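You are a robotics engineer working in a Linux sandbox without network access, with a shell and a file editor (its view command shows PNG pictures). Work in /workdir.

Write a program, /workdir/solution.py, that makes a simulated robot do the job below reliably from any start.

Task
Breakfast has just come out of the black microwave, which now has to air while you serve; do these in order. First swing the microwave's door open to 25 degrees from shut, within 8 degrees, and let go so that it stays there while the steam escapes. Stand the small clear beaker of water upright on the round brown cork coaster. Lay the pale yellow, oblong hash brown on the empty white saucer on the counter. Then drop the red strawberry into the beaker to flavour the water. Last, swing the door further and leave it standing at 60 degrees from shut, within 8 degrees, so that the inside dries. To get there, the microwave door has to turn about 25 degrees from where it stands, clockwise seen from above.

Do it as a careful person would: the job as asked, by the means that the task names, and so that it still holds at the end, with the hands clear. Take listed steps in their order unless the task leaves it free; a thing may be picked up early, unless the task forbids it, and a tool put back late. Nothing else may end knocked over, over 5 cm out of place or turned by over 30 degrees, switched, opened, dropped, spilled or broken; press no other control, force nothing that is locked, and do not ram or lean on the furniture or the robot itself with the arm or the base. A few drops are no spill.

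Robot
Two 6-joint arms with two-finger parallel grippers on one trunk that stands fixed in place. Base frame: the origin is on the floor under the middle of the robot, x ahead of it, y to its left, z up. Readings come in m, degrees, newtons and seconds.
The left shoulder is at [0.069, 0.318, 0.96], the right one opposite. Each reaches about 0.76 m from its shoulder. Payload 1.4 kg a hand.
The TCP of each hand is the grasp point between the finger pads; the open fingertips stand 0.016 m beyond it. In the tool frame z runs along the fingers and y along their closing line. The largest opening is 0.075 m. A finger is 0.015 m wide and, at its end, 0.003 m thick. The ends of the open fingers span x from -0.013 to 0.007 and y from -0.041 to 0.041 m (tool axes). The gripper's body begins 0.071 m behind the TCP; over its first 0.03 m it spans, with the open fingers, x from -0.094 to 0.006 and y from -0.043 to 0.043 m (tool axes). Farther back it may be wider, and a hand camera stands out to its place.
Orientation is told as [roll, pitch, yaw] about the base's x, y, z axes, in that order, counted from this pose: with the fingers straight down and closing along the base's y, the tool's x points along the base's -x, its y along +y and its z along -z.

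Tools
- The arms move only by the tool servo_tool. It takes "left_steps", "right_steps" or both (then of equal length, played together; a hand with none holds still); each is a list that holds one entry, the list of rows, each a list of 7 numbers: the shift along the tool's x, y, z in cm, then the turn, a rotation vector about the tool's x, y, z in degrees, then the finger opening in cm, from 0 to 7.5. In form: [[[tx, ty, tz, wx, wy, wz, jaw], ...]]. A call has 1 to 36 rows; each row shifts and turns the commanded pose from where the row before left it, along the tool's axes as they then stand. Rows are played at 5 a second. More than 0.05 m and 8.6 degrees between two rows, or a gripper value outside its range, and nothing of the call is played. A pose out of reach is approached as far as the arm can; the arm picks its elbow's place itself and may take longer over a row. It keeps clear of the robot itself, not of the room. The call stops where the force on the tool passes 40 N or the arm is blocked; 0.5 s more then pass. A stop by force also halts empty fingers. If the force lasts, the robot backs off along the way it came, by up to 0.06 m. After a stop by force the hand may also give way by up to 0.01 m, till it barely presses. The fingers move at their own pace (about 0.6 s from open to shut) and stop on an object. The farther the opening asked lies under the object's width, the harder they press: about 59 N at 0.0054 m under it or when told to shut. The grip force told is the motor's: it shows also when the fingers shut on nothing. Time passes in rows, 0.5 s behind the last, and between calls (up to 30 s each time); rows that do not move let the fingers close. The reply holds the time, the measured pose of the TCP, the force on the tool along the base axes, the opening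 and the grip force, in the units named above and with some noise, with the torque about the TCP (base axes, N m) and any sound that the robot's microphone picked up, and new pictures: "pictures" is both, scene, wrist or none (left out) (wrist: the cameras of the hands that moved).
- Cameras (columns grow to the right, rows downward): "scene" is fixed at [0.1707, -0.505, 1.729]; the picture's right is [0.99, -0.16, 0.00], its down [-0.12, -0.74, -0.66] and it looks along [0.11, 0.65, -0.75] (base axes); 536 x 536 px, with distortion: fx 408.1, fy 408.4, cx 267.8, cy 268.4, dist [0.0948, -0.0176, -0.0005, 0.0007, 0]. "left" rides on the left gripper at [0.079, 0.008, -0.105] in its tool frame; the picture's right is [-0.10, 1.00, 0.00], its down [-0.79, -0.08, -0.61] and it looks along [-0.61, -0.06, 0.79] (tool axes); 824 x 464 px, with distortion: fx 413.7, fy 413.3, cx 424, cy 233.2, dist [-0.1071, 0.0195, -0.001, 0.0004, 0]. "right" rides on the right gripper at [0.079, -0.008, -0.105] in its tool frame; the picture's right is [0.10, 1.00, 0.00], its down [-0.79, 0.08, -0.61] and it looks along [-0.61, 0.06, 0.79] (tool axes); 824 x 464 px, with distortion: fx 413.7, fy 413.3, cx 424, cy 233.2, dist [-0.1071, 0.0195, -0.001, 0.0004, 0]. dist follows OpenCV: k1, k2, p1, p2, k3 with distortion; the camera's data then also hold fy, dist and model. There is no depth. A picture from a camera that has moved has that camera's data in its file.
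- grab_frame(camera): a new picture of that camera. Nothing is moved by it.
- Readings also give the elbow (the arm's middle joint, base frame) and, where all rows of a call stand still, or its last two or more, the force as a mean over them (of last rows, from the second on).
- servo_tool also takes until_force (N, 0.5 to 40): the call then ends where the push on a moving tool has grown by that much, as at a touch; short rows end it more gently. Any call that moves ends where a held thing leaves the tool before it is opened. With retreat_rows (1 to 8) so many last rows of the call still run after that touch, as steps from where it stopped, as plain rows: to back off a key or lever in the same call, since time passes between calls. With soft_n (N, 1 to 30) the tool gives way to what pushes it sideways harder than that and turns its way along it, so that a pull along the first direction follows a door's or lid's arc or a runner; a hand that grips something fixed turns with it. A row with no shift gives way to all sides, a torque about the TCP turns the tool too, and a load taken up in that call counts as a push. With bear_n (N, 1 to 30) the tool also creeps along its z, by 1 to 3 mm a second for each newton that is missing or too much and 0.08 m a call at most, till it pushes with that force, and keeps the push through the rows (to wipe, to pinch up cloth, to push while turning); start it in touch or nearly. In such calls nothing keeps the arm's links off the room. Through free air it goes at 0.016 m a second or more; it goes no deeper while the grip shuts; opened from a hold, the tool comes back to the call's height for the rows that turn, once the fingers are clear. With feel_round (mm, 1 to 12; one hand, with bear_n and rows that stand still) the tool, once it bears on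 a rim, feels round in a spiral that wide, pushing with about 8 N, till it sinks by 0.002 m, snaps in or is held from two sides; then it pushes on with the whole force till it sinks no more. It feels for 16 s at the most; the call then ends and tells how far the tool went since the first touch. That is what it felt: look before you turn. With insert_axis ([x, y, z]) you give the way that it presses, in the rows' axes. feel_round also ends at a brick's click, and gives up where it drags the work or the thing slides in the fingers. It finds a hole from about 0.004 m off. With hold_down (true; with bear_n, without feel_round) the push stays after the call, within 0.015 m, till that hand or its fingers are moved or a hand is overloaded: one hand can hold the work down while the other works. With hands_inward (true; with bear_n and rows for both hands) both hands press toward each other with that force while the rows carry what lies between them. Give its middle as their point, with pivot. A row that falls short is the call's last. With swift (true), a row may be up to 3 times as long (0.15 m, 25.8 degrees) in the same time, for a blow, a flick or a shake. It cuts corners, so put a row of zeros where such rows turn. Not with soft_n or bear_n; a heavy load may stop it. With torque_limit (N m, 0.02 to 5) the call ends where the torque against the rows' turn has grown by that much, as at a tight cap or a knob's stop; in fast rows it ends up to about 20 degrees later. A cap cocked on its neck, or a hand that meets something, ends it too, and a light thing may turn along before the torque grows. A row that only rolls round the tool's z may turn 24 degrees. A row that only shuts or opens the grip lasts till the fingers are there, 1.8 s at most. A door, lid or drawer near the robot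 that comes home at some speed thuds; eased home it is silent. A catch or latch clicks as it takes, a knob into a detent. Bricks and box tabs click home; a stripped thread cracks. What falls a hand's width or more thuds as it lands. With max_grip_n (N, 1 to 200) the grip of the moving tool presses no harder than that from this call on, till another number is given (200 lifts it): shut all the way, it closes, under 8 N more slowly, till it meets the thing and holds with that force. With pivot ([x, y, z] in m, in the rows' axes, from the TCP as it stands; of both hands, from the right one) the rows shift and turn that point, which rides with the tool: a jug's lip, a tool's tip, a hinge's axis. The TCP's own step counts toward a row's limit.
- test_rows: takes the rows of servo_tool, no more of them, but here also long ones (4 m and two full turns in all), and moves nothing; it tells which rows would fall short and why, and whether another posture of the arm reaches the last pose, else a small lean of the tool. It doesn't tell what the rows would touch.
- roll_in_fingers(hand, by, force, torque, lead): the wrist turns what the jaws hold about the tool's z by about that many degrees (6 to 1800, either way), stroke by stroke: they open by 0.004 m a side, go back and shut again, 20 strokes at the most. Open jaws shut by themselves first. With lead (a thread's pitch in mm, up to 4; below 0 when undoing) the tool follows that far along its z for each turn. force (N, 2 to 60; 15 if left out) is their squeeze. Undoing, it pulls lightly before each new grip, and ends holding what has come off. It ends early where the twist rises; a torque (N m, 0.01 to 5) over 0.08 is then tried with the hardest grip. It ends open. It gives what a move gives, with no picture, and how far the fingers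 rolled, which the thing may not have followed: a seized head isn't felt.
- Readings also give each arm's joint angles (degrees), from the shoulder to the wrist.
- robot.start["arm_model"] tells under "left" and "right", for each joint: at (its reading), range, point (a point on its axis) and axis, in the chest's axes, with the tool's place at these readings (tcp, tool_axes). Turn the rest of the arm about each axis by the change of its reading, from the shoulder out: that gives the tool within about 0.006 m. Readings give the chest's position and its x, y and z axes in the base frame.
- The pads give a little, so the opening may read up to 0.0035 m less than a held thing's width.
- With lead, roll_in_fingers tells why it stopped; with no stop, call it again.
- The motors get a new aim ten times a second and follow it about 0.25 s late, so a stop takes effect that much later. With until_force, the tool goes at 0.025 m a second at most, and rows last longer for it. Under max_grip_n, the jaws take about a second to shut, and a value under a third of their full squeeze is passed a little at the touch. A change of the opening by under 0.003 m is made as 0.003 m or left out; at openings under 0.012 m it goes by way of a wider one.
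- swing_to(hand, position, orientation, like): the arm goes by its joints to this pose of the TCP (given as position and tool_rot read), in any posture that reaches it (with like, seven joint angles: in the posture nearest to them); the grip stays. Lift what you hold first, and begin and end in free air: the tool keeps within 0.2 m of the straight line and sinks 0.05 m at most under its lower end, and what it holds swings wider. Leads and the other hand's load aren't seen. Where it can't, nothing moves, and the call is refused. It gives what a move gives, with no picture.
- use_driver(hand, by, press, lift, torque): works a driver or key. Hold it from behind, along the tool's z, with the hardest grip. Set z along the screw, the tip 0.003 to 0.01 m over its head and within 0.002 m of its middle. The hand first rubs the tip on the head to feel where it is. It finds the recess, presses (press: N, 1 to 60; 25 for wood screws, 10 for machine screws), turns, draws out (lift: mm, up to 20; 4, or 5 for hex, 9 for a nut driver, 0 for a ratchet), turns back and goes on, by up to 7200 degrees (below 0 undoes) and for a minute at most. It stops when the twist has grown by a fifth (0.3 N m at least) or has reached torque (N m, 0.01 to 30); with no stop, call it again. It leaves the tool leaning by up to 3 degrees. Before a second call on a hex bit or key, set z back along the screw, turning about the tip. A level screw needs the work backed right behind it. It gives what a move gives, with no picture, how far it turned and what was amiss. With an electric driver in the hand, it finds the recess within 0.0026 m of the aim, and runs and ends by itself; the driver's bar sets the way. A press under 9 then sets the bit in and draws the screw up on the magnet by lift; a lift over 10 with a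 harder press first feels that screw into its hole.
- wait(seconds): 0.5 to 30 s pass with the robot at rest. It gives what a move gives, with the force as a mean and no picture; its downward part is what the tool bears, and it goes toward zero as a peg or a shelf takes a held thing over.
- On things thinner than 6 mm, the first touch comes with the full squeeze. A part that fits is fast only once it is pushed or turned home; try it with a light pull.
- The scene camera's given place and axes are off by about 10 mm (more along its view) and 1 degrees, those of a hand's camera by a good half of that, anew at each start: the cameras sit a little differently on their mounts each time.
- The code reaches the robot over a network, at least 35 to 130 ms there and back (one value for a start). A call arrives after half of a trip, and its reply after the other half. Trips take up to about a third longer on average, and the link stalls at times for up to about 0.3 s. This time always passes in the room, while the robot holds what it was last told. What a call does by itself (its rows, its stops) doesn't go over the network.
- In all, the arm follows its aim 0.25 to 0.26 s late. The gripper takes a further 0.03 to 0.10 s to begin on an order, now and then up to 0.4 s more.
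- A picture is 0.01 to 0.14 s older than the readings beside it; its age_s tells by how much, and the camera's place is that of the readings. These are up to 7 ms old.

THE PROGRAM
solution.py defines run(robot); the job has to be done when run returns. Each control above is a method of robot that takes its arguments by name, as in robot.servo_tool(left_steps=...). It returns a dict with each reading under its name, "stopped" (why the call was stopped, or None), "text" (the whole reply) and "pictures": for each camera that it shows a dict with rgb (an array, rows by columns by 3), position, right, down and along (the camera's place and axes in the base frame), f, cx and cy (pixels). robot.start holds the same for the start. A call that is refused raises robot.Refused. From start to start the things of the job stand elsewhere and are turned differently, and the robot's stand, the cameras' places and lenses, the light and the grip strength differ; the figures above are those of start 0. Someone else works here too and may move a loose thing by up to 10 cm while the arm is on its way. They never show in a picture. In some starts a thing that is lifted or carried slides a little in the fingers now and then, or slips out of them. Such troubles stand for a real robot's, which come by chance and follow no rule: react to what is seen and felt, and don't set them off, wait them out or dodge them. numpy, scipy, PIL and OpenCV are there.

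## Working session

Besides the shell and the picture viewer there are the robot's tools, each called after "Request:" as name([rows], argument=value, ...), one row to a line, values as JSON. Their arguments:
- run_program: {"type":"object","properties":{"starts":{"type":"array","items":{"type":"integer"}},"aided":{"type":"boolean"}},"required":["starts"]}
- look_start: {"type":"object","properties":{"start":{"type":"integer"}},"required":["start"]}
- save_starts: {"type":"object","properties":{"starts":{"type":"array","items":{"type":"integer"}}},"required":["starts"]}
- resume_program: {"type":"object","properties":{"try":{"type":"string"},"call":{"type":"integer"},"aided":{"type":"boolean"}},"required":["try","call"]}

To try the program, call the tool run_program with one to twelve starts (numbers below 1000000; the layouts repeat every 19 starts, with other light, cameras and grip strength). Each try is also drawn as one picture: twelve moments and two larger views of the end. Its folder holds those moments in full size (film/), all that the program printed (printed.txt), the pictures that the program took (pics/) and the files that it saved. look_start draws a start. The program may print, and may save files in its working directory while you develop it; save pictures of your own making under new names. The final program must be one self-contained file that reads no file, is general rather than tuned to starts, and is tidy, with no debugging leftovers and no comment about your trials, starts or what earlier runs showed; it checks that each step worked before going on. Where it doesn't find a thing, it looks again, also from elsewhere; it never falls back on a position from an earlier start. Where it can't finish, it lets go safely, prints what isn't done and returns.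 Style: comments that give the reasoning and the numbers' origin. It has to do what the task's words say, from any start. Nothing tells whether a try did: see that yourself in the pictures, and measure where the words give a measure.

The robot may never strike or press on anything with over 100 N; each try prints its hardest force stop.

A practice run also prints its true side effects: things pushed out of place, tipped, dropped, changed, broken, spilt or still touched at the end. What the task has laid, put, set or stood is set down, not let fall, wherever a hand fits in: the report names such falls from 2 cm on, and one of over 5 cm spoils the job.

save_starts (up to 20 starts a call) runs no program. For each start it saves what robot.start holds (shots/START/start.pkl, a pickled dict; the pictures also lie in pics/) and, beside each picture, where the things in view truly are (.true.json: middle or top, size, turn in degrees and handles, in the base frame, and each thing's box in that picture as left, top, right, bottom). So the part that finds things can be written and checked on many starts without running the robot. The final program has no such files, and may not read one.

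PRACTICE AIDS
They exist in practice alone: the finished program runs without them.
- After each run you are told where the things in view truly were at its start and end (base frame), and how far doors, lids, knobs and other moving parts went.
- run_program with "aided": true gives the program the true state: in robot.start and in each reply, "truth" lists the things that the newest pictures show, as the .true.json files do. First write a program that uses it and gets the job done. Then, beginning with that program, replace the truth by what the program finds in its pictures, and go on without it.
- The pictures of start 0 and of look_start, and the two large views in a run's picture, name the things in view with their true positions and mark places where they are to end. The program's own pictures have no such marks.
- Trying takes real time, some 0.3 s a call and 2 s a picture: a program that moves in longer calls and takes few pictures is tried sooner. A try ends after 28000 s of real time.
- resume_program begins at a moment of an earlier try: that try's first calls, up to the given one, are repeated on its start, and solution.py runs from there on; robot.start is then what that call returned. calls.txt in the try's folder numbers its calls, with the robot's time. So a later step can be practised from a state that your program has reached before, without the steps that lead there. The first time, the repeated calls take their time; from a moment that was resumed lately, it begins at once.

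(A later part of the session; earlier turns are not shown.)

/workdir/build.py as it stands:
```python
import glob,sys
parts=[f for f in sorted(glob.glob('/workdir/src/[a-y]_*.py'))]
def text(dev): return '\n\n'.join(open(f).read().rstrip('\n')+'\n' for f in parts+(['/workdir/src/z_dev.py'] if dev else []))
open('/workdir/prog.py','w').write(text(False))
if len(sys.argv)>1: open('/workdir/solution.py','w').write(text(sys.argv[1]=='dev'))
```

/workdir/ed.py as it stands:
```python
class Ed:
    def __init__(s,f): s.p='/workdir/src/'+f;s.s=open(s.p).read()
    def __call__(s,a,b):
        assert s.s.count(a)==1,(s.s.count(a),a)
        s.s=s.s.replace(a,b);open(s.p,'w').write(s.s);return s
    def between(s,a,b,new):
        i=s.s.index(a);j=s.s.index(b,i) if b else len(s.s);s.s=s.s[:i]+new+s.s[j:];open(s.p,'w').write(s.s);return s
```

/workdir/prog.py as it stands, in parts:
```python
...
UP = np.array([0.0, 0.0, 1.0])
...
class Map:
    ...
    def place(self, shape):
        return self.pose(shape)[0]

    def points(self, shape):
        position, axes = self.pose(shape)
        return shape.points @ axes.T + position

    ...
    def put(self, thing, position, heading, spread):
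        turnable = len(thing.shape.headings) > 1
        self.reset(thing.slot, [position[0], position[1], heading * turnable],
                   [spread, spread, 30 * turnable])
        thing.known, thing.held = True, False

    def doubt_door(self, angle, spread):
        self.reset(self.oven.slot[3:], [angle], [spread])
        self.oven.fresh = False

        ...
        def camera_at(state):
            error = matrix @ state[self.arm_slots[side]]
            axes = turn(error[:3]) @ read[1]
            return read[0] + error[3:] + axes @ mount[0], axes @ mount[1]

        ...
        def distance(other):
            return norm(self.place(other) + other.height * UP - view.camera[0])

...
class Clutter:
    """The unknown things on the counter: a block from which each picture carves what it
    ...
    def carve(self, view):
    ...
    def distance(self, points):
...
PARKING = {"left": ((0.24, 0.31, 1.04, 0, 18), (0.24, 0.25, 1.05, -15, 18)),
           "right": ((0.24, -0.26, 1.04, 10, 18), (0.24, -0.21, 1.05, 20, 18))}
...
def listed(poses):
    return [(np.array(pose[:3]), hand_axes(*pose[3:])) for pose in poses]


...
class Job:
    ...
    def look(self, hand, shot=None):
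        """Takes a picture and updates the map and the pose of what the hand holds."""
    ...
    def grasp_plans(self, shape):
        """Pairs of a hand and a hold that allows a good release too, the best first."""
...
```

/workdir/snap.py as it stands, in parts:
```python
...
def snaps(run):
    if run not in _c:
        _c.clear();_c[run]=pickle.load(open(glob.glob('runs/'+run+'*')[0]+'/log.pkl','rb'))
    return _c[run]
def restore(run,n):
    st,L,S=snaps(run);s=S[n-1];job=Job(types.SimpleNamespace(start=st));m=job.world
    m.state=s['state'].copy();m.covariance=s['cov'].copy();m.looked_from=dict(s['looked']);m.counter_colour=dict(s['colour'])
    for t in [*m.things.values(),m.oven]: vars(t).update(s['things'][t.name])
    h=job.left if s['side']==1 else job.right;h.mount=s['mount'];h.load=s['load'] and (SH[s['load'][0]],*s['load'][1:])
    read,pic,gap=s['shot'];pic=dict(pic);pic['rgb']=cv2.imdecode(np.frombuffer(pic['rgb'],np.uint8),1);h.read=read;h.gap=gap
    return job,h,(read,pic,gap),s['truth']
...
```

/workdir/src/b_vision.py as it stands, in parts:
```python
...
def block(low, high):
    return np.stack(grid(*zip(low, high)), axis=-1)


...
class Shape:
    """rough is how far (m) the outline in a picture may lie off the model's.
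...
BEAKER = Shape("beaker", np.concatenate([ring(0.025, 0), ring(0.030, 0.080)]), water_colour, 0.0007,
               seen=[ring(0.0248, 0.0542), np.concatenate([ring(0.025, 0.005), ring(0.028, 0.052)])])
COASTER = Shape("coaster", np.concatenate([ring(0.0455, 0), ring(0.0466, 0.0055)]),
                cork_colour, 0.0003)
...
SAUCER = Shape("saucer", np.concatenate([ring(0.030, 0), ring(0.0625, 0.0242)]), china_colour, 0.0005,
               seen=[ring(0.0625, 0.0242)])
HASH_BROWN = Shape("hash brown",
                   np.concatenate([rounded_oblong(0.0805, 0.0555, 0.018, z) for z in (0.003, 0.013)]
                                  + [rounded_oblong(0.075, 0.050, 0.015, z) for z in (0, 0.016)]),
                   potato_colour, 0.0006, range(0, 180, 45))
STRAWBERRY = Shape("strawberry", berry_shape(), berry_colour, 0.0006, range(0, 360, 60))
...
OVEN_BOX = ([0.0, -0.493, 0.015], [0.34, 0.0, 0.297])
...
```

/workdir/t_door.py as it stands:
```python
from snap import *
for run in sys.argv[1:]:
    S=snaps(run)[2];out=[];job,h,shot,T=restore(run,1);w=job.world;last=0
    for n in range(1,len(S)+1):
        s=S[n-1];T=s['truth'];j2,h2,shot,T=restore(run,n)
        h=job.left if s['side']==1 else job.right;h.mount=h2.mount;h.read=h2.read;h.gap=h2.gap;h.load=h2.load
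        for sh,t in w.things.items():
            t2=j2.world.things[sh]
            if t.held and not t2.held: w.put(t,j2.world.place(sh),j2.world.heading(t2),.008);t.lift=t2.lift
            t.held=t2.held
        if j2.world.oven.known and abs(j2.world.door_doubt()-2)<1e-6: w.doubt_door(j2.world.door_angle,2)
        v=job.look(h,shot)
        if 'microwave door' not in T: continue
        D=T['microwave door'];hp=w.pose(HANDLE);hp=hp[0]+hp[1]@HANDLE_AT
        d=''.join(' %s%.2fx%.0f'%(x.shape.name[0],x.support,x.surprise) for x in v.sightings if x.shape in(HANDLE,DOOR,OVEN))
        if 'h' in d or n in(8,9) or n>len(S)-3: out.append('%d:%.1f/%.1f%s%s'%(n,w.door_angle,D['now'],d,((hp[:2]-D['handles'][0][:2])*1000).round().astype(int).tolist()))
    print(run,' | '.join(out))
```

```bash
cd /workdir; python - <<'E'
from ed import Ed
e=Ed('b_vision.py')
e('''OVEN = Shape("microwave", block(*OVEN_BOX), black_colour, 0.003)
''','''# The shadow between its feet is as black as the box, and reaches nearly down to the counter.
OVEN = Shape("microwave", block(*OVEN_BOX), black_colour, 0.003, seen=[block([0.0, -0.493, 0.005], OVEN_BOX[1])])
''')
E
python build.py; python t_door.py 007_start0 008_start3 008_start6 > o1.txt & python t_door.py 007_start3 008_start9 008_start13 | cut -c1-500; wait; cut -c1-500 o1.txt
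```

```text
007_start3 1:0.0/0.0 h1.00x0 m0.85x0[1, 2] | 8:0.0/0.0 h1.00x0 m0.64x1[-1, 1] | 9:24.5/24.7 h1.00x0[0, 1] | 32:24.5/22.6 d0.79x0[-12, 5] | 33:24.5/22.6 d0.79x0[-12, 5] | 34:24.5/22.6 d0.86x0[-12, 5]
008_start9 1:0.0/-0.0 h1.00x0 m0.82x0[2, -1] | 3:0.0/-0.0 h1.00x1[-4, -2] | 5:0.0/-0.0 h1.00x0 m1.00x0[-3, -3] | 8:0.0/-0.0 h1.00x0[-5, -2] | 9:0.0/-0.0 h1.00x0[-5, -2] | 10:0.0/-0.0 h1.00x0[-5, -2] | 11:0.0/-0.0 h1.00x0[-5, -2] | 12:25.1/24.7 h1.00x0[-6, 1] | 13:24.1/24.7 h0.98x0 d0.59x5[1, -1] | 36:24.3/24.7[3, 1] | 37:24.3/24.7 d0.77x1[4, 3] | 38:60.2/60.8 h0.73x1[4, 2]
008_start13 1:0.0/0.0 h1.00x0 m0.94x0[2, -7] | 8:0.0/0.0 h1.00x0[-4, -1] | 9:24.9/24.8 h1.00x0[-5, -1] | 10:24.2/24.8 h0.98x0 d0.66x4[2, -2] | 24:24.3/24.8 h0.78x9 d0.69x6[5, 0] | 86:24.5/24.8[5, 3] | 87:24.5/24.8[5, 3] | 88:24.5/24.8[5, 3]
007_start0 1:0.0/-0.0 h1.00x0 m0.91x0[-4, 4] | 5:0.0/-0.0 h1.00x1 m1.00x0[-5, -1] | 8:0.0/-0.0 h1.00x1[-3, 0] | 9:23.3/24.7 h0.81x0 d0.76x9[7, -1] | 10:23.8/24.7 h0.98x0 d0.65x3[6, 1] | 31:24.2/24.7 h0.78x0 d0.79x3[4, 3] | 48:60.5/61.0 d0.95x0[6, 6] | 49:60.5/61.0 d0.83x1[6, 7] | 50:60.5/61.0 d0.93x1[6, 7]
008_start3 1:0.0/0.0 h1.00x0 m0.88x0[2, 2] | 8:0.0/0.0 h1.00x0 m0.62x1[-1, 1] | 9:24.9/25.0 h1.00x0[-1, 2] | 10:24.5/25.0 h0.98x1 d0.69x3[3, 2] | 28:24.7/25.0[1, 2] | 29:24.7/25.0 d0.88x1[2, 4] | 30:60.0/60.7 h0.80x0[3, 1]
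008_start6 1:0.0/0.0 h1.00x0 m0.97x0[3, -1] | 5:0.0/0.0 h0.98x2 m1.00x1[-4, -2] | 6:0.0/0.0 h0.90x0 m0.79x1[-4, -3] | 8:0.0/0.0 h1.00x1[-4, -2] | 9:0.0/0.0 h1.00x0[-4, -2] | 10:0.0/0.0 h1.00x0[-4, -2] | 11:0.0/0.0 h1.00x0[-4, -2] | 12:0.0/0.0 h1.00x0[-4, -2] | 13:0.0/0.0 h1.00x0[-3, -2]
```

```bash
cd /workdir; cat > tmp_a.py <<'E'
from snap import *
st,L,S=snaps('007_start3');last=None
for i,(kw,r) in enumerate(L):
    for t in r.get('truth') or []:
        if t['name']=='microwave door' and t['now']!=last: last=t['now'];print(i+1,r['time'],last)
E
python tmp_a.py; awk '/LOOK 21 /,/LOOK 29 /' runs/007_start3/log.txt | cut -c1-150 | grep -v ' n[12] ' | head -50
```

```text
1 1.0 0.0
31 55.1 24.6
32 56.3 24.7
117 223.3 22.6
LOOK 21 l lev 0.8499 door 26.0 coas v0.4 s1.00 f0.9 x11[0, 1]| sauc v0.7 s0.80 f0.5 x4[-1, -1]| hash v1.0 s0.86 f1.0 x3[-1, 0]|  
>> pick_up strawberry
 #91 t171.4 l n24 jaw7.5 [0.3172 0.0602 0.9104] err [-0.2 -0.3  0.8] 0.4 F [1.0, -0.2, 2.3] gap 0.0751 0.2   
LOOK 22 l lev 0.8501 door 26.1 coas v0.7 s1.00 f0.9 x3[1, 0]| sauc v0.4 s0.85 f0.4 x1[-1, -1]| stra v1.0 s1.00 f0.9 x1[-3, 0]|  
 #94 t176.8 l n5 jaw5.5 [0.3279 0.0598 0.8908] err [ 0.  -0.8 -0.1] 0.5 F [-0.4, -0.8, 2.7] gap 0.0541 0.1 {'until_force': 22.0}  
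LOOK 23 l lev 0.8501 door 26.1 coas v0.7 s0.98 f0.9 x2[1, 1]| stra v1.0 s1.00 f0.9 x1[-3, 0]|  
 #96 t180.1 l n5 jaw5.5 [0.3384 0.0632 0.8717] err [ 0.4 -0.4  0.3] 0.3 F [-0.9, -1.0, 2.0] gap 0.0541 0.0 {'until_force': 22.0}  
LOOK 24 l lev 0.8501 door 26.1 coas v0.6 s1.00 f0.9 x0[0, 1]| hash v0.6 s0.86 f0.6 x10[0, -1]| stra v1.0 s1.00 f0.9 x0[-3, 1]|  
 #98 t182.5 l n3 jaw5.5 [0.338  0.0635 0.8707] err [-0.2 -0.3 -0.3] 0.2 F [-0.1, -0.2, 1.6] gap 0.0541 0.0 {'until_force': 22.0}  
JAW 0 left true [0.3343 0.0643 0.8702] h12 t30 lean-0 z-level 0.0201
>> set_down 
 #101 t187.8 l n6 jaw0.0 [0.3368 0.0651 0.8919] err [-1.7  1.9 -3.6] 0.7 F [0.2, 0.6, -3.0] gap 0.0313 5.6   
LOOK 25 l lev 0.8503 door 26.1 coas v0.5 s1.00 f0.9 x1[0, 1]| beak v0.5 s0.97 f0.4 x10[-1, -1]|  HELD strawberry [ 5.3  0.1 21.5] rot [  -7.   -0. -16
 #104 t194.4 l n18 jaw0.0 [0.3826 0.139  0.9725] err [ 0.1 -0.7 -0. ] 0.3 F [3.2, -3.2, 1.3] gap 0.0313 4.9   
LOOK 26 l lev 0.8504 door 26.0 sauc v0.5 s0.85 f0.4 x1[-3, -3]| hash v1.0 s0.92 f0.9 x19[0, -1]| beak v0.9 s0.79 f0.5 x8[1, 1]|  HELD strawberry [ 7. 
>> let_go 
 #106 t196.9 l n4 jaw0.0 [0.3873 0.1421 0.9628] err [-0.  -0.   2.2] 0.3 F [-2.1, -0.2, 1.2] gap 0.0313 5.2   
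 #108 t199.3 l n5 jaw0.0 [0.3878 0.1424 0.9511] err [0.5 0.4 1.5] 0.2 F [1.4, -3.0, 2.2] gap 0.0313 5.4   
JAW 0.044 left true [0.3852 0.1422 0.9491] h15 t34 lean-2 z-level 0.0987
 #111 t203.7 l n8 jaw4.4 [0.3594 0.1394 0.9829] err [-3.6  2.1 -7.3] 1.7 F [0.4, 1.8, -3.7] gap 0.0422 0.0   
>> confirm 
LOOK 27 l lev 0.8502 door 26.0 coas v0.4 s0.91 f0.8 x4[-1, 0]| sauc v0.9 s0.86 f0.6 x6[-3, -4]| hash v1.0 s0.98 f1.0 x16[1, 2]| LOST ['strawberry'] 
RED 0.004
>> inspect 
 #114 t212.1 l n4 jaw7.5 [0.3202 0.1183 0.9631] err [-2.7  0.5 -1.7] 0.8 F [0.3, 2.2, -0.2] gap 0.0425 0.0   
LOOK 28 l lev 0.8501 door 25.9 sauc v0.7 s0.91 f1.1 x4[-4, -5]| hash v1.0 s1.00 f0.9 x25[2, 3]| LOST ['coaster', 'strawberry'] 
RED 0.107
>> pull_door 
 #117 t223.3 l n34 jaw7.5 [0.2272 0.4798 1.0209] err [-2.8 -3.4 -9.7] 2.5 F [1.8, -2.3, 1.8] gap 0.0425 0.1   
LOOK 29 l lev 0.8501 door 25.9  LOST ['coaster', 'strawberry'] 
```

```bash
cd /workdir; cat > t_cov.py <<'E'
from snap import *
import time
run=sys.argv[1];S=snaps(run)[2];job,h,shot,T=restore(run,1);w=job.world;views=[]
for n in range(1,8):
    j2,h2,shot,T=restore(run,n);h=job.left if h2.side==1 else job.right;h.mount=h2.mount;h.read=h2.read;views.append(job.look(h,shot))
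job.room.clutter=Clutter(w);state=w.state.copy()
for slots in w.arm_slots.values(): state[slots[-6:]]=0
for v in views: v.camera=v.camera_at(state);job.room.clutter.carve(v)
for h in job.hands: h.read=h.wanted=listed(PARKING[h.name])[0]
w.doubt_door(25,.5)
print({t.name:w.place(t.shape)[:2].round(2).tolist() for t in w.things.values()})
shape={'b':BEAKER,'h':HASH_BROWN,'s':STRAWBERRY}[sys.argv[2]]
if shape is not BEAKER: w.put(w.things[BEAKER],w.place(COASTER),0,.001);w.things[BEAKER].lift=.006
if shape is STRAWBERRY: w.put(w.things[HASH_BROWN],w.place(SAUCER),0,.001);w.things[HASH_BROWN].lift=.013
ys={'b':np.arange(.12,-.3,-.035),'h':np.arange(.36,-.02,-.03),'s':np.arange(.3,-.16,-.035)}[sys.argv[2]]
print('     ',*['%4.0f'%(y*100) for y in ys]);t0=time.time()
for x in np.arange(.63,.31,-.04):
    row=[]
    for y in ys:
        c=''
        for hd in ([0,45,90,135] if shape is not BEAKER else [0]):
            w.put(w.things[shape],[x,y],hd,.001)
            if job.room.distance(w.points(shape)+.002*UP,[shape],25)[0].min()<.008: c+='#';continue
            p=job.grasp_plans(shape);c+=p[0][0].name[0] if p else '.'
        row.append('%4s'%c)
    print('%.2f '%x,*row,flush=True)
print(time.time()-t0)
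E
(timeout 560 python t_cov.py 008_start3 h > o1.txt &  timeout 200 python t_cov.py 008_start3 b > o2.txt; timeout 360 python t_cov.py 008_start3 s > o3.txt; wait); cat o1.txt o2.txt o3.txt
```

```text
{'coaster': [0.4, 0.14], 'saucer': [0.4, 0.33], 'hash brown': [0.49, 0.19], 'strawberry': [0.34, 0.07], 'beaker': [0.37, -0.08]}
        36   33   30   27   24   21   18   15   12    9    6    3   -0
0.63  #### #### #### #### #### #### #### #### #### #### #### #### ####
0.59  #### #### #### #### #### #### #### #### #### #### #### #### ####
0.55  #### #### #### #l## #### #### #### #### #### #### #### #### ####
0.51  #### #### #### llll #l## #### ###l .##l llll #l## #### #### ###l
0.47  #### #### #### #### llll llll #### #### #### #l## lll. llll llll
0.43  #### #### #### #### #### #### #### #### #### #### ll## llll llll
0.39  #### #### #### #### #### #### #### #### #### #### #### #l## llll
0.35  #### #### #### #### ###l #### #### #### #### #### #### #### l###
57.61683106422424
{'coaster': [0.4, 0.14], 'saucer': [0.4, 0.33], 'hash brown': [0.49, 0.19], 'strawberry': [0.34, 0.07], 'beaker': [0.37, -0.08]}
        12    8    5    1   -2   -6   -9  -13  -16  -20  -23  -26
0.63     #    #    #    #    #    #    #    #    #    #    #    #
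0.59     #    #    #    #    #    #    #    #    #    #    #    #
0.55     l    #    #    #    r    r    r    r    r    r    r    #
0.51     l    #    #    #    r    r    r    r    r    r    r    r
0.47     #    l    l    l    r    r    r    r    r    r    r    r
0.43     #    #    l    l    r    r    r    r    r    r    r    r
0.39     #    #    #    l    r    r    r    r    r    r    r    r
0.35     #    #    #    #    r    r    r    r    r    r    r    r
48.050830602645874
{'coaster': [0.4, 0.14], 'saucer': [0.4, 0.33], 'hash brown': [0.49, 0.19], 'strawberry': [0.34, 0.07], 'beaker': [0.37, -0.08]}
        30   26   23   20   16   13    9    6    2   -1   -5   -8  -12  -15
0.63  #### #### #### #### #### #### #### #### #### #### #### #### #### ####
0.59  #### #### #### #### #### #### #### #### #### .rr. rrlr rrrr rrrr rrrr
0.55  #### llll l#l# #### llll llll #### #### #### rrrr rrrr rrrr rrrr rrrr
0.51  #### llll llll #### llll llll llll llll llrl rrrl rrrl rrrr rrrr rrrr
0.47  #### llll llll llll #lll #lll llll llll llll lrll rrrl rrrr rrrr rrrr
0.43  #### #### llll #### #### #### #### llll llrl lrrl rrrl rrrl rrrr rrrr
```

```bash
cd /workdir; python build.py dev; python -c "import solution"
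```

```text
(no output)
```

Request:
run_program(starts=[1,4,5,6,8,11,12,13], aided=true)

```text
start 1: the program ran to its end; ended at 234 s after 127 calls; force stops 0; side effects: none; picture: runs/009_start1/film.png
truly, at the start (base frame, m): microwave door middle [0.493, 0.626, 1.006], turned to 0.0 degrees (shut 0.0, open 100.0); water beaker middle [0.427, -0.03, 0.89], turned -67.0 degrees; cork coaster middle [0.405, 0.101, 0.853], turned -177.0 degrees; hash brown middle [0.49, 0.234, 0.858], turned -94.0 degrees; side saucer middle [0.372, 0.245, 0.863], turned -106.0 degrees; strawberry middle [0.542, -0.022, 0.865], turned -55.0 degrees; microwave start button middle [0.477, 0.355, 0.901], slid to -0.0 (shut 0.0, open 0.002); microwave stop button middle [0.477, 0.399, 0.901], slid to -0.0 (shut 0.0, open 0.002); microwave time dial middle [0.468, 0.377, 1.012], turned to 0.0 degrees (shut 0.0, open 330.0); stone coaster middle [0.565, 0.067, 0.888], turned -90.0 degrees; stone coaster middle [0.565, 0.067, 0.877], turned -90.0 degrees; stone coaster middle [0.566, 0.065, 0.899], turned -90.0 degrees; stone coaster middle [0.565, 0.065, 0.91], turned -90.0 degrees; stone coaster middle [0.566, 0.064, 0.866], turned -90.0 degrees; saucer middle [0.627, 0.22, 0.863], turned -80.0 degrees; stone coaster middle [0.568, 0.064, 0.855], turned -90.0 degrees
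truly, at the end (base frame, m): microwave door middle [0.319, 0.711, 1.006], turned to 60.5 degrees (shut 0.0, open 100.0); water beaker middle [0.407, 0.104, 0.896], turned -66.0 degrees; cork coaster middle [0.405, 0.101, 0.853], turned -177.0 degrees; hash brown middle [0.37, 0.238, 0.872], turned -104.0 degrees; side saucer middle [0.372, 0.245, 0.863], turned -106.0 degrees; strawberry middle [0.401, 0.105, 0.913], turned -67.0 degrees; toothpick canister middle [0.385, 0.865, 0.925], turned -90.0 degrees; utensil holder middle [0.433, -0.548, 1.237], turned -90.0 degrees; funnel middle [0.609, -0.273, 0.97], turned -90.0 degrees; kettle lid middle [-0.225, 0.4, 1.06], turned -90.0 degrees; stove kettle middle [-0.237, 0.39, 1.034], turned -140.0 degrees
truly, parts that move: microwave door turns from 0 (shut) to 100 (open) degrees: 0 at the start, 0 to 60.5 on the way, 60.5 at the end; microwave start button slides from 0 (shut) to 2 (open) mm: -0 at the start, -0 to -0 on the way, -0 at the end; microwave stop button slides from 0 (shut) to 2 (open) mm: -0 at the start, -0 to -0 on the way, -0 at the end; microwave time dial turns from 0 (shut) to 330 (open) degrees: 0 at the start, 0 to 0 on the way, 0 at the end; microwave turntable turns from 0 (shut) to 90 (open) degrees: 0 at the start, 0 to 0 on the way, 0 at the end

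start 4: the program ran to its end; ended at 242 s after 138 calls; force stops 0; side effects: none; picture: runs/009_start4/film.png
truly, at the start (base frame, m): microwave door middle [0.493, 0.676, 1.006], turned to 0.0 degrees (shut 0.0, open 100.0); water beaker middle [0.425, -0.038, 0.89], turned 56.0 degrees; cork coaster middle [0.43, 0.115, 0.853], turned 73.0 degrees; hash brown middle [0.476, 0.23, 0.858], turned -90.0 degrees; side saucer middle [0.371, 0.3, 0.863], turned -90.0 degrees; strawberry middle [0.512, -0.014, 0.865], turned -108.0 degrees; microwave start button middle [0.477, 0.404, 0.901], slid to -0.0 (shut 0.0, open 0.002); funnel middle [0.593, -0.223, 0.97], turned -90.0 degrees; microwave stop button middle [0.477, 0.449, 0.901], slid to -0.0 (shut 0.0, open 0.002); microwave time dial middle [0.468, 0.427, 1.012], turned to 0.0 degrees (shut 0.0, open 330.0); stone coaster middle [0.549, 0.117, 0.888], turned -90.0 degrees; stone coaster middle [0.549, 0.117, 0.877], turned -90.0 degrees; stone coaster middle [0.55, 0.115, 0.899], turned -90.0 degrees; stone coaster middle [0.549, 0.115, 0.91], turned -90.0 degrees; serving board middle [0.671, -0.134, 0.97], turned -90.0 degrees; saucer middle [0.611, 0.27, 0.863], turned -80.0 degrees
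truly, at the end (base frame, m): microwave door middle [0.32, 0.76, 1.006], turned to 60.0 degrees (shut 0.0, open 100.0); water beaker middle [0.426, 0.115, 0.896], turned 57.0 degrees; cork coaster middle [0.43, 0.115, 0.853], turned 73.0 degrees; hash brown middle [0.371, 0.297, 0.873], turned -80.0 degrees; side saucer middle [0.371, 0.3, 0.863], turned -90.0 degrees; strawberry middle [0.431, 0.12, 0.907], turned 150.0 degrees; toothpick canister middle [0.385, 0.915, 0.925], turned -90.0 degrees; funnel middle [0.593, -0.223, 0.97], turned -90.0 degrees; kettle lid middle [-0.225, 0.45, 1.06], turned -90.0 degrees; stove kettle middle [-0.237, 0.44, 1.034], turned -140.0 degrees
truly, parts that move: microwave door turns from 0 (shut) to 100 (open) degrees: 0 at the start, 0 to 60.1 on the way, 60 at the end; microwave start button slides from 0 (shut) to 2 (open) mm: -0 at the start, -0 to -0 on the way, -0 at the end; microwave stop button slides from 0 (shut) to 2 (open) mm: -0 at the start, -0 to -0 on the way, -0 at the end; microwave time dial turns from 0 (shut) to 330 (open) degrees: 0 at the start, 0 to 0 on the way, 0 at the end; microwave turntable turns from 0 (shut) to 90 (open) degrees: 0 at the start, 0 to 0 on the way, 0 at the end

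start 5: the program ran to its end; ended at 235 s after 130 calls; force stops 0; side effects: strawberry broken; picture: runs/009_start5/film.png
truly, at the start (base frame, m): microwave door middle [0.493, 0.676, 1.006], turned to 0.0 degrees (shut 0.0, open 100.0); water beaker middle [0.382, -0.134, 0.89], turned -27.0 degrees; cork coaster middle [0.36, 0.11, 0.853], turned 87.0 degrees; hash brown middle [0.473, 0.182, 0.858], turned -92.0 degrees; side saucer middle [0.384, 0.389, 0.863], turned -91.0 degrees; strawberry middle [0.367, 0.19, 0.865], turned -15.0 degrees; microwave start button middle [0.477, 0.404, 0.901], slid to -0.0 (shut 0.0, open 0.002); microwave stop button middle [0.477, 0.449, 0.901], slid to -0.0 (shut 0.0, open 0.002); microwave time dial middle [0.468, 0.427, 1.012], turned to 0.0 degrees (shut 0.0, open 330.0); funnel middle [0.6, -0.223, 0.97], turned -90.0 degrees; stone coaster middle [0.556, 0.117, 0.888], turned -90.0 degrees; stone coaster middle [0.556, 0.117, 0.877], turned -90.0 degrees; stone coaster middle [0.557, 0.115, 0.899], turned -90.0 degrees; stone coaster middle [0.556, 0.115, 0.91], turned -90.0 degrees; saucer middle [0.618, 0.27, 0.863], turned -80.0 degrees; stone coaster middle [0.557, 0.114, 0.866], turned -90.0 degrees
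truly, at the end (base frame, m): microwave door middle [0.32, 0.76, 1.006], turned to 60.1 degrees (shut 0.0, open 100.0); water beaker middle [0.362, 0.112, 0.896], turned -26.0 degrees; cork coaster middle [0.36, 0.11, 0.853], turned 86.0 degrees; hash brown middle [0.38, 0.388, 0.871], turned -159.0 degrees; side saucer middle [0.384, 0.389, 0.863], turned -91.0 degrees; strawberry middle [0.362, 0.106, 0.904], turned -6.0 degrees; toothpick canister middle [0.385, 0.915, 0.925], turned -90.0 degrees; funnel middle [0.6, -0.223, 0.97], turned -90.0 degrees; kettle lid middle [-0.225, 0.45, 1.06], turned -90.0 degrees; stove kettle middle [-0.237, 0.44, 1.034], turned -140.0 degrees
truly, parts that move: microwave door turns from 0 (shut) to 100 (open) degrees: 0 at the start, 0 to 60.1 on the way, 60.1 at the end; microwave start button slides from 0 (shut) to 2 (open) mm: -0 at the start, -0 to -0 on the way, -0 at the end; microwave stop button slides from 0 (shut) to 2 (open) mm: -0 at the start, -0 to -0 on the way, -0 at the end; microwave time dial turns from 0 (shut) to 330 (open) degrees: 0 at the start, 0 to 0 on the way, 0 at the end; microwave turntable turns from 0 (shut) to 90 (open) degrees: 0 at the start, 0 to 0 on the way, 0 at the end

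start 6: the program ran to its end; ended at 334 s after 170 calls; force stops 0; side effects: strawberry broken; picture: runs/009_start6/film.png
truly, at the start (base frame, m): microwave door middle [0.493, 0.626, 1.006], turned to 0.0 degrees (shut 0.0, open 100.0); water beaker middle [0.465, -0.097, 0.89], turned -16.0 degrees; cork coaster middle [0.419, 0.064, 0.853], turned -53.0 degrees; hash brown middle [0.534, 0.091, 0.858], turned 81.0 degrees; side saucer middle [0.399, 0.257, 0.863], turned -129.0 degrees; strawberry middle [0.546, -0.034, 0.865], turned 123.0 degrees; microwave start button middle [0.477, 0.355, 0.901], slid to -0.0 (shut 0.0, open 0.002); microwave stop button middle [0.477, 0.399, 0.901], slid to -0.0 (shut 0.0, open 0.002); microwave time dial middle [0.468, 0.377, 1.012], turned to 0.0 degrees (shut 0.0, open 330.0); funnel middle [0.668, -0.273, 0.97], turned -90.0 degrees; stone coaster middle [0.624, 0.067, 0.888], turned -90.0 degrees; stone coaster middle [0.624, 0.067, 0.877], turned -90.0 degrees; stone coaster middle [0.624, 0.065, 0.91], turned -90.0 degrees; stone coaster middle [0.625, 0.065, 0.899], turned -90.0 degrees; stone coaster middle [0.625, 0.064, 0.866], turned -90.0 degrees; stone coaster middle [0.627, 0.064, 0.855], turned -90.0 degrees
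truly, at the end (base frame, m): microwave door middle [0.32, 0.709, 1.006], turned to 59.8 degrees (shut 0.0, open 100.0); water beaker middle [0.417, 0.064, 0.896], turned -16.0 degrees; cork coaster middle [0.419, 0.064, 0.853], turned -53.0 degrees; hash brown middle [0.4, 0.257, 0.872], turned -39.0 degrees; side saucer middle [0.399, 0.257, 0.863], turned -129.0 degrees; strawberry middle [0.413, 0.067, 0.913], turned 119.0 degrees; toothpick canister middle [0.385, 0.865, 0.925], turned -90.0 degrees; kettle lid middle [-0.225, 0.4, 1.06], turned -90.0 degrees; stove kettle middle [-0.237, 0.39, 1.034], turned -140.0 degrees
truly, parts that move: microwave door turns from 0 (shut) to 100 (open) degrees: 0 at the start, 0 to 60.6 on the way, 59.8 at the end; microwave start button slides from 0 (shut) to 2 (open) mm: -0 at the start, -0 to -0 on the way, -0 at the end; microwave stop button slides from 0 (shut) to 2 (open) mm: -0 at the start, -0 to -0 on the way, -0 at the end; microwave time dial turns from 0 (shut) to 330 (open) degrees: 0 at the start, 0 to 0 on the way, 0 at the end; microwave turntable turns from 0 (shut) to 90 (open) degrees: 0 at the start, 0 to 0 on the way, 0 at the end
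Trouble: the strawberry has been moved
Trouble: the strawberry has been moved
Trouble: the strawberry has been moved
Trouble: the strawberry has been moved

start 8: the program ran to its end; ended at 245 s after 138 calls; force stops 0; side effects: none; picture: runs/009_start8/film.png
truly, at the start (base frame, m): microwave door middle [0.493, 0.626, 1.006], turned to 0.0 degrees (shut 0.0, open 100.0); water beaker middle [0.475, -0.005, 0.89], turned -88.0 degrees; cork coaster middle [0.365, 0.116, 0.853], turned 4.0 degrees; hash brown middle [0.488, 0.18, 0.858], turned -90.0 degrees; side saucer middle [0.375, 0.263, 0.863], turned 167.0 degrees; strawberry middle [0.361, -0.008, 0.865], turned -156.0 degrees; microwave start button middle [0.477, 0.355, 0.901], slid to -0.0 (shut 0.0, open 0.002); microwave stop button middle [0.477, 0.399, 0.901], slid to -0.0 (shut 0.0, open 0.002); microwave time dial middle [0.468, 0.377, 1.012], turned to 0.0 degrees (shut 0.0, open 330.0); stone coaster middle [0.562, 0.067, 0.888], turned -90.0 degrees; stone coaster middle [0.562, 0.067, 0.877], turned -90.0 degrees; saucer middle [0.623, 0.22, 0.863], turned -80.0 degrees; stone coaster middle [0.563, 0.065, 0.899], turned -90.0 degrees; stone coaster middle [0.562, 0.065, 0.91], turned -90.0 degrees; stone coaster middle [0.563, 0.064, 0.866], turned -90.0 degrees; stone coaster middle [0.565, 0.064, 0.855], turned -90.0 degrees
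truly, at the end (base frame, m): microwave door middle [0.324, 0.704, 1.006], turned to 57.8 degrees (shut 0.0, open 100.0); water beaker middle [0.362, 0.116, 0.896], turned -89.0 degrees; cork coaster middle [0.365, 0.116, 0.853], turned 4.0 degrees; hash brown middle [0.373, 0.26, 0.873], turned -118.0 degrees; side saucer middle [0.375, 0.263, 0.863], turned 167.0 degrees; strawberry middle [0.361, 0.119, 0.913], turned -166.0 degrees; toothpick canister middle [0.385, 0.865, 0.925], turned -90.0 degrees; utensil holder middle [0.433, -0.548, 1.237], turned -90.0 degrees; funnel middle [0.606, -0.273, 0.97], turned -90.0 degrees; teaspoon middle [0.423, -0.543, 1.245], turned 77.0 degrees; table fork middle [0.445, -0.537, 1.263], turned 92.0 degrees; kettle lid middle [-0.225, 0.4, 1.06], turned -90.0 degrees; stove kettle middle [-0.237, 0.39, 1.034], turned -140.0 degrees
truly, parts that move: microwave door turns from 0 (shut) to 100 (open) degrees: 0 at the start, 0 to 59.8 on the way, 57.8 at the end; microwave start button slides from 0 (shut) to 2 (open) mm: -0 at the start, -0 to -0 on the way, -0 at the end; microwave stop button slides from 0 (shut) to 2 (open) mm: -0 at the start, -0 to -0 on the way, -0 at the end; microwave time dial turns from 0 (shut) to 330 (open) degrees: 0 at the start, 0 to 0 on the way, 0 at the end; microwave turntable turns from 0 (shut) to 90 (open) degrees: 0 at the start, 0 to 0 on the way, 0 at the end

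start 11: the program ran to its end; ended at 64 s after 39 calls; force stops 0; side effects: none; picture: runs/009_start11/film.png
truly, at the start (base frame, m): microwave door middle [0.443, 0.676, 1.006], turned to 0.0 degrees (shut 0.0, open 100.0); water beaker middle [0.38, -0.07, 0.89], turned 35.0 degrees; cork coaster middle [0.398, 0.116, 0.853], turned -27.0 degrees; hash brown middle [0.48, 0.245, 0.858], turned -49.0 degrees; side saucer middle [0.352, 0.41, 0.863], turned -56.0 degrees; strawberry middle [0.546, 0.009, 0.865], turned -151.0 degrees; funnel middle [0.62, -0.223, 0.97], turned -90.0 degrees; microwave stop button middle [0.427, 0.449, 0.901], slid to -0.0 (shut 0.0, open 0.002); microwave start button middle [0.427, 0.404, 0.901], slid to -0.0 (shut 0.0, open 0.002); microwave time dial middle [0.418, 0.427, 1.012], turned to 0.0 degrees (shut 0.0, open 330.0); toothpick canister middle [0.335, 0.915, 0.925], turned -90.0 degrees; serving board middle [0.698, -0.134, 0.97], turned -90.0 degrees; serving board middle [0.698, -0.102, 0.963], turned -90.0 degrees; board rack middle [0.698, -0.054, 0.915], turned -90.0 degrees; serving board middle [0.698, -0.07, 0.985], turned -90.0 degrees; serving board middle [0.698, -0.038, 0.968], turned -90.0 degrees
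truly, at the end (base frame, m): microwave door middle [0.443, 0.676, 1.006], turned to 0.0 degrees (shut 0.0, open 100.0); water beaker middle [0.38, -0.07, 0.89], turned 35.0 degrees; cork coaster middle [0.398, 0.116, 0.853], turned -27.0 degrees; hash brown middle [0.48, 0.245, 0.858], turned -49.0 degrees; side saucer middle [0.352, 0.41, 0.863], turned -56.0 degrees; strawberry middle [0.546, 0.009, 0.865], turned -151.0 degrees; microwave time dial middle [0.418, 0.427, 1.012], turned to 0.0 degrees (shut 0.0, open 330.0); microwave start button middle [0.427, 0.404, 0.901], slid to -0.0 (shut 0.0, open 0.002); microwave stop button middle [0.427, 0.449, 0.901], slid to -0.0 (shut 0.0, open 0.002); coffee dripper middle [0.643, 0.268, 0.946], turned -20.0 degrees; saucer middle [0.638, 0.27, 0.863], turned -80.0 degrees; stone coaster middle [0.576, 0.115, 0.91], turned -90.0 degrees; stone coaster middle [0.577, 0.115, 0.899], turned -90.0 degrees; stone coaster middle [0.576, 0.117, 0.888], turned -90.0 degrees; stone coaster middle [0.576, 0.117, 0.877], turned -90.0 degrees; stone coaster middle [0.577, 0.114, 0.866], turned -90.0 degrees
truly, parts that move: microwave door turns from 0 (shut) to 100 (open) degrees: 0 at the start, 0 to 0 on the way, 0 at the end; microwave stop button slides from 0 (shut) to 2 (open) mm: -0 at the start, -0 to -0 on the way, -0 at the end; microwave start button slides from 0 (shut) to 2 (open) mm: -0 at the start, -0 to -0 on the way, -0 at the end; microwave time dial turns from 0 (shut) to 330 (open) degrees: 0 at the start, 0 to 0 on the way, 0 at the end; microwave turntable turns from 0 (shut) to 90 (open) degrees: 0 at the start, 0 to 0 on the way, 0 at the end
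Trouble: the door's handle is not in front of the hand
Trouble: the door's handle is not in front of the hand
Trouble: the door's handle is not in front of the hand
Trouble: the door's handle is not in front of the hand
Trouble: the door's handle is not in front of the hand
Trouble: the door's handle is not in front of the hand
Not done: the door at 25 degrees, the beaker on the coaster, the hash brown on the saucer, the strawberry in the beaker, the door at 60 degrees

start 12: the program ran to its end; ended at 238 s after 135 calls; force stops 0; side effects: none; picture: runs/009_start12/film.png
truly, at the start (base frame, m): microwave door middle [0.443, 0.626, 1.006], turned to 0.0 degrees (shut 0.0, open 100.0); water beaker middle [0.327, -0.121, 0.89], turned 142.0 degrees; cork coaster middle [0.368, 0.078, 0.853], turned -51.0 degrees; hash brown middle [0.482, 0.18, 0.858], turned -90.0 degrees; side saucer middle [0.332, 0.267, 0.863], turned -15.0 degrees; strawberry middle [0.362, -0.042, 0.865], turned 176.0 degrees; toothpick canister middle [0.335, 0.865, 0.925], turned -90.0 degrees; funnel middle [0.599, -0.273, 0.97], turned -90.0 degrees; microwave stop button middle [0.427, 0.399, 0.901], slid to -0.0 (shut 0.0, open 0.002); serving board middle [0.677, -0.184, 0.97], turned -90.0 degrees; serving board middle [0.677, -0.152, 0.963], turned -90.0 degrees; microwave turntable middle [0.601, 0.618, 0.898], turned to 0.0 degrees (shut 0.0, open 90.0); board rack middle [0.677, -0.104, 0.915], turned -90.0 degrees; jute shopping bag middle [0.364, -0.68, 0.805], turned -90.0 degrees; serving board middle [0.677, -0.12, 0.985], turned -90.0 degrees; serving board middle [0.677, -0.088, 0.968], turned -90.0 degrees
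truly, at the end (base frame, m): microwave door middle [0.27, 0.71, 1.006], turned to 60.0 degrees (shut 0.0, open 100.0); water beaker middle [0.371, 0.082, 0.896], turned 143.0 degrees; cork coaster middle [0.368, 0.078, 0.853], turned -51.0 degrees; hash brown middle [0.332, 0.263, 0.871], turned -86.0 degrees; side saucer middle [0.332, 0.267, 0.863], turned -15.0 degrees; strawberry middle [0.374, 0.085, 0.913], turned 174.0 degrees; kettle lid middle [-0.275, 0.4, 1.06], turned -90.0 degrees; stove kettle middle [-0.287, 0.39, 1.034], turned -140.0 degrees; funnel middle [0.599, -0.273, 0.97], turned -90.0 degrees; toothpick canister middle [0.335, 0.865, 0.925], turned -90.0 degrees; frying pan middle [-0.362, 0.67, 0.963], turned -15.0 degrees
truly, parts that move: microwave door turns from 0 (shut) to 100 (open) degrees: 0 at the start, 0 to 60 on the way, 60 at the end; microwave stop button slides from 0 (shut) to 2 (open) mm: -0 at the start, -0 to -0 on the way, -0 at the end; microwave turntable turns from 0 (shut) to 90 (open) degrees: 0 at the start, 0 to 0 on the way, 0 at the end; microwave time dial turns from 0 (shut) to 330 (open) degrees: 0 at the start, 0 to 0 on the way, 0 at the end; microwave start button slides from 0 (shut) to 2 (open) mm: -0 at the start, -0 to -0 on the way, -0 at the end

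start 13: the program ran to its end; ended at 258 s after 146 calls; force stops 0; side effects: none; picture: runs/009_start13/film.png
truly, at the start (base frame, m): microwave door middle [0.493, 0.626, 1.006], turned to 0.0 degrees (shut 0.0, open 100.0); water beaker middle [0.466, -0.064, 0.89], turned 164.0 degrees; cork coaster middle [0.357, 0.0, 0.853], turned 103.0 degrees; hash brown middle [0.541, 0.18, 0.858], turned -90.0 degrees; side saucer middle [0.395, 0.274, 0.863], turned -10.0 degrees; strawberry middle [0.431, 0.094, 0.865], turned -26.0 degrees; microwave stop button middle [0.477, 0.399, 0.901], slid to -0.0 (shut 0.0, open 0.002); microwave time dial middle [0.468, 0.377, 1.012], turned to 0.0 degrees (shut 0.0, open 330.0); saucer middle [0.676, 0.22, 0.863], turned -80.0 degrees; stone coaster middle [0.614, 0.067, 0.888], turned -90.0 degrees; stone coaster middle [0.614, 0.067, 0.877], turned -90.0 degrees; stone coaster middle [0.614, 0.065, 0.91], turned -90.0 degrees; stone coaster middle [0.615, 0.065, 0.899], turned -90.0 degrees; stone coaster middle [0.615, 0.064, 0.866], turned -90.0 degrees; stone coaster middle [0.617, 0.064, 0.855], turned -90.0 degrees; coffee dripper middle [0.681, 0.218, 0.946], turned -20.0 degrees
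truly, at the end (base frame, m): microwave door middle [0.325, 0.703, 1.006], turned to 57.5 degrees (shut 0.0, open 100.0); water beaker middle [0.357, 0.001, 0.896], turned 164.0 degrees; cork coaster middle [0.357, 0.0, 0.853], turned 103.0 degrees; hash brown middle [0.394, 0.275, 0.872], turned -94.0 degrees; side saucer middle [0.395, 0.274, 0.863], turned -10.0 degrees; strawberry middle [0.351, -0.005, 0.904], turned 9.0 degrees; toothpick canister middle [0.385, 0.865, 0.925], turned -90.0 degrees; kettle lid middle [-0.225, 0.4, 1.06], turned -90.0 degrees; stove kettle middle [-0.237, 0.39, 1.034], turned -140.0 degrees; funnel middle [0.658, -0.273, 0.97], turned -90.0 degrees
truly, parts that move: microwave door turns from 0 (shut) to 100 (open) degrees: 0 at the start, 0 to 59.7 on the way, 57.5 at the end; microwave stop button slides from 0 (shut) to 2 (open) mm: -0 at the start, -0 to -0 on the way, -0 at the end; microwave time dial turns from 0 (shut) to 330 (open) degrees: 0 at the start, 0 to 0 on the way, 0 at the end; microwave start button slides from 0 (shut) to 2 (open) mm: -0 at the start, -0 to -0 on the way, -0 at the end; microwave turntable turns from 0 (shut) to 90 (open) degrees: 0 at the start, 0 to 0 on the way, 0 at the end
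Trouble: the hash brown is not in front of the hand
```

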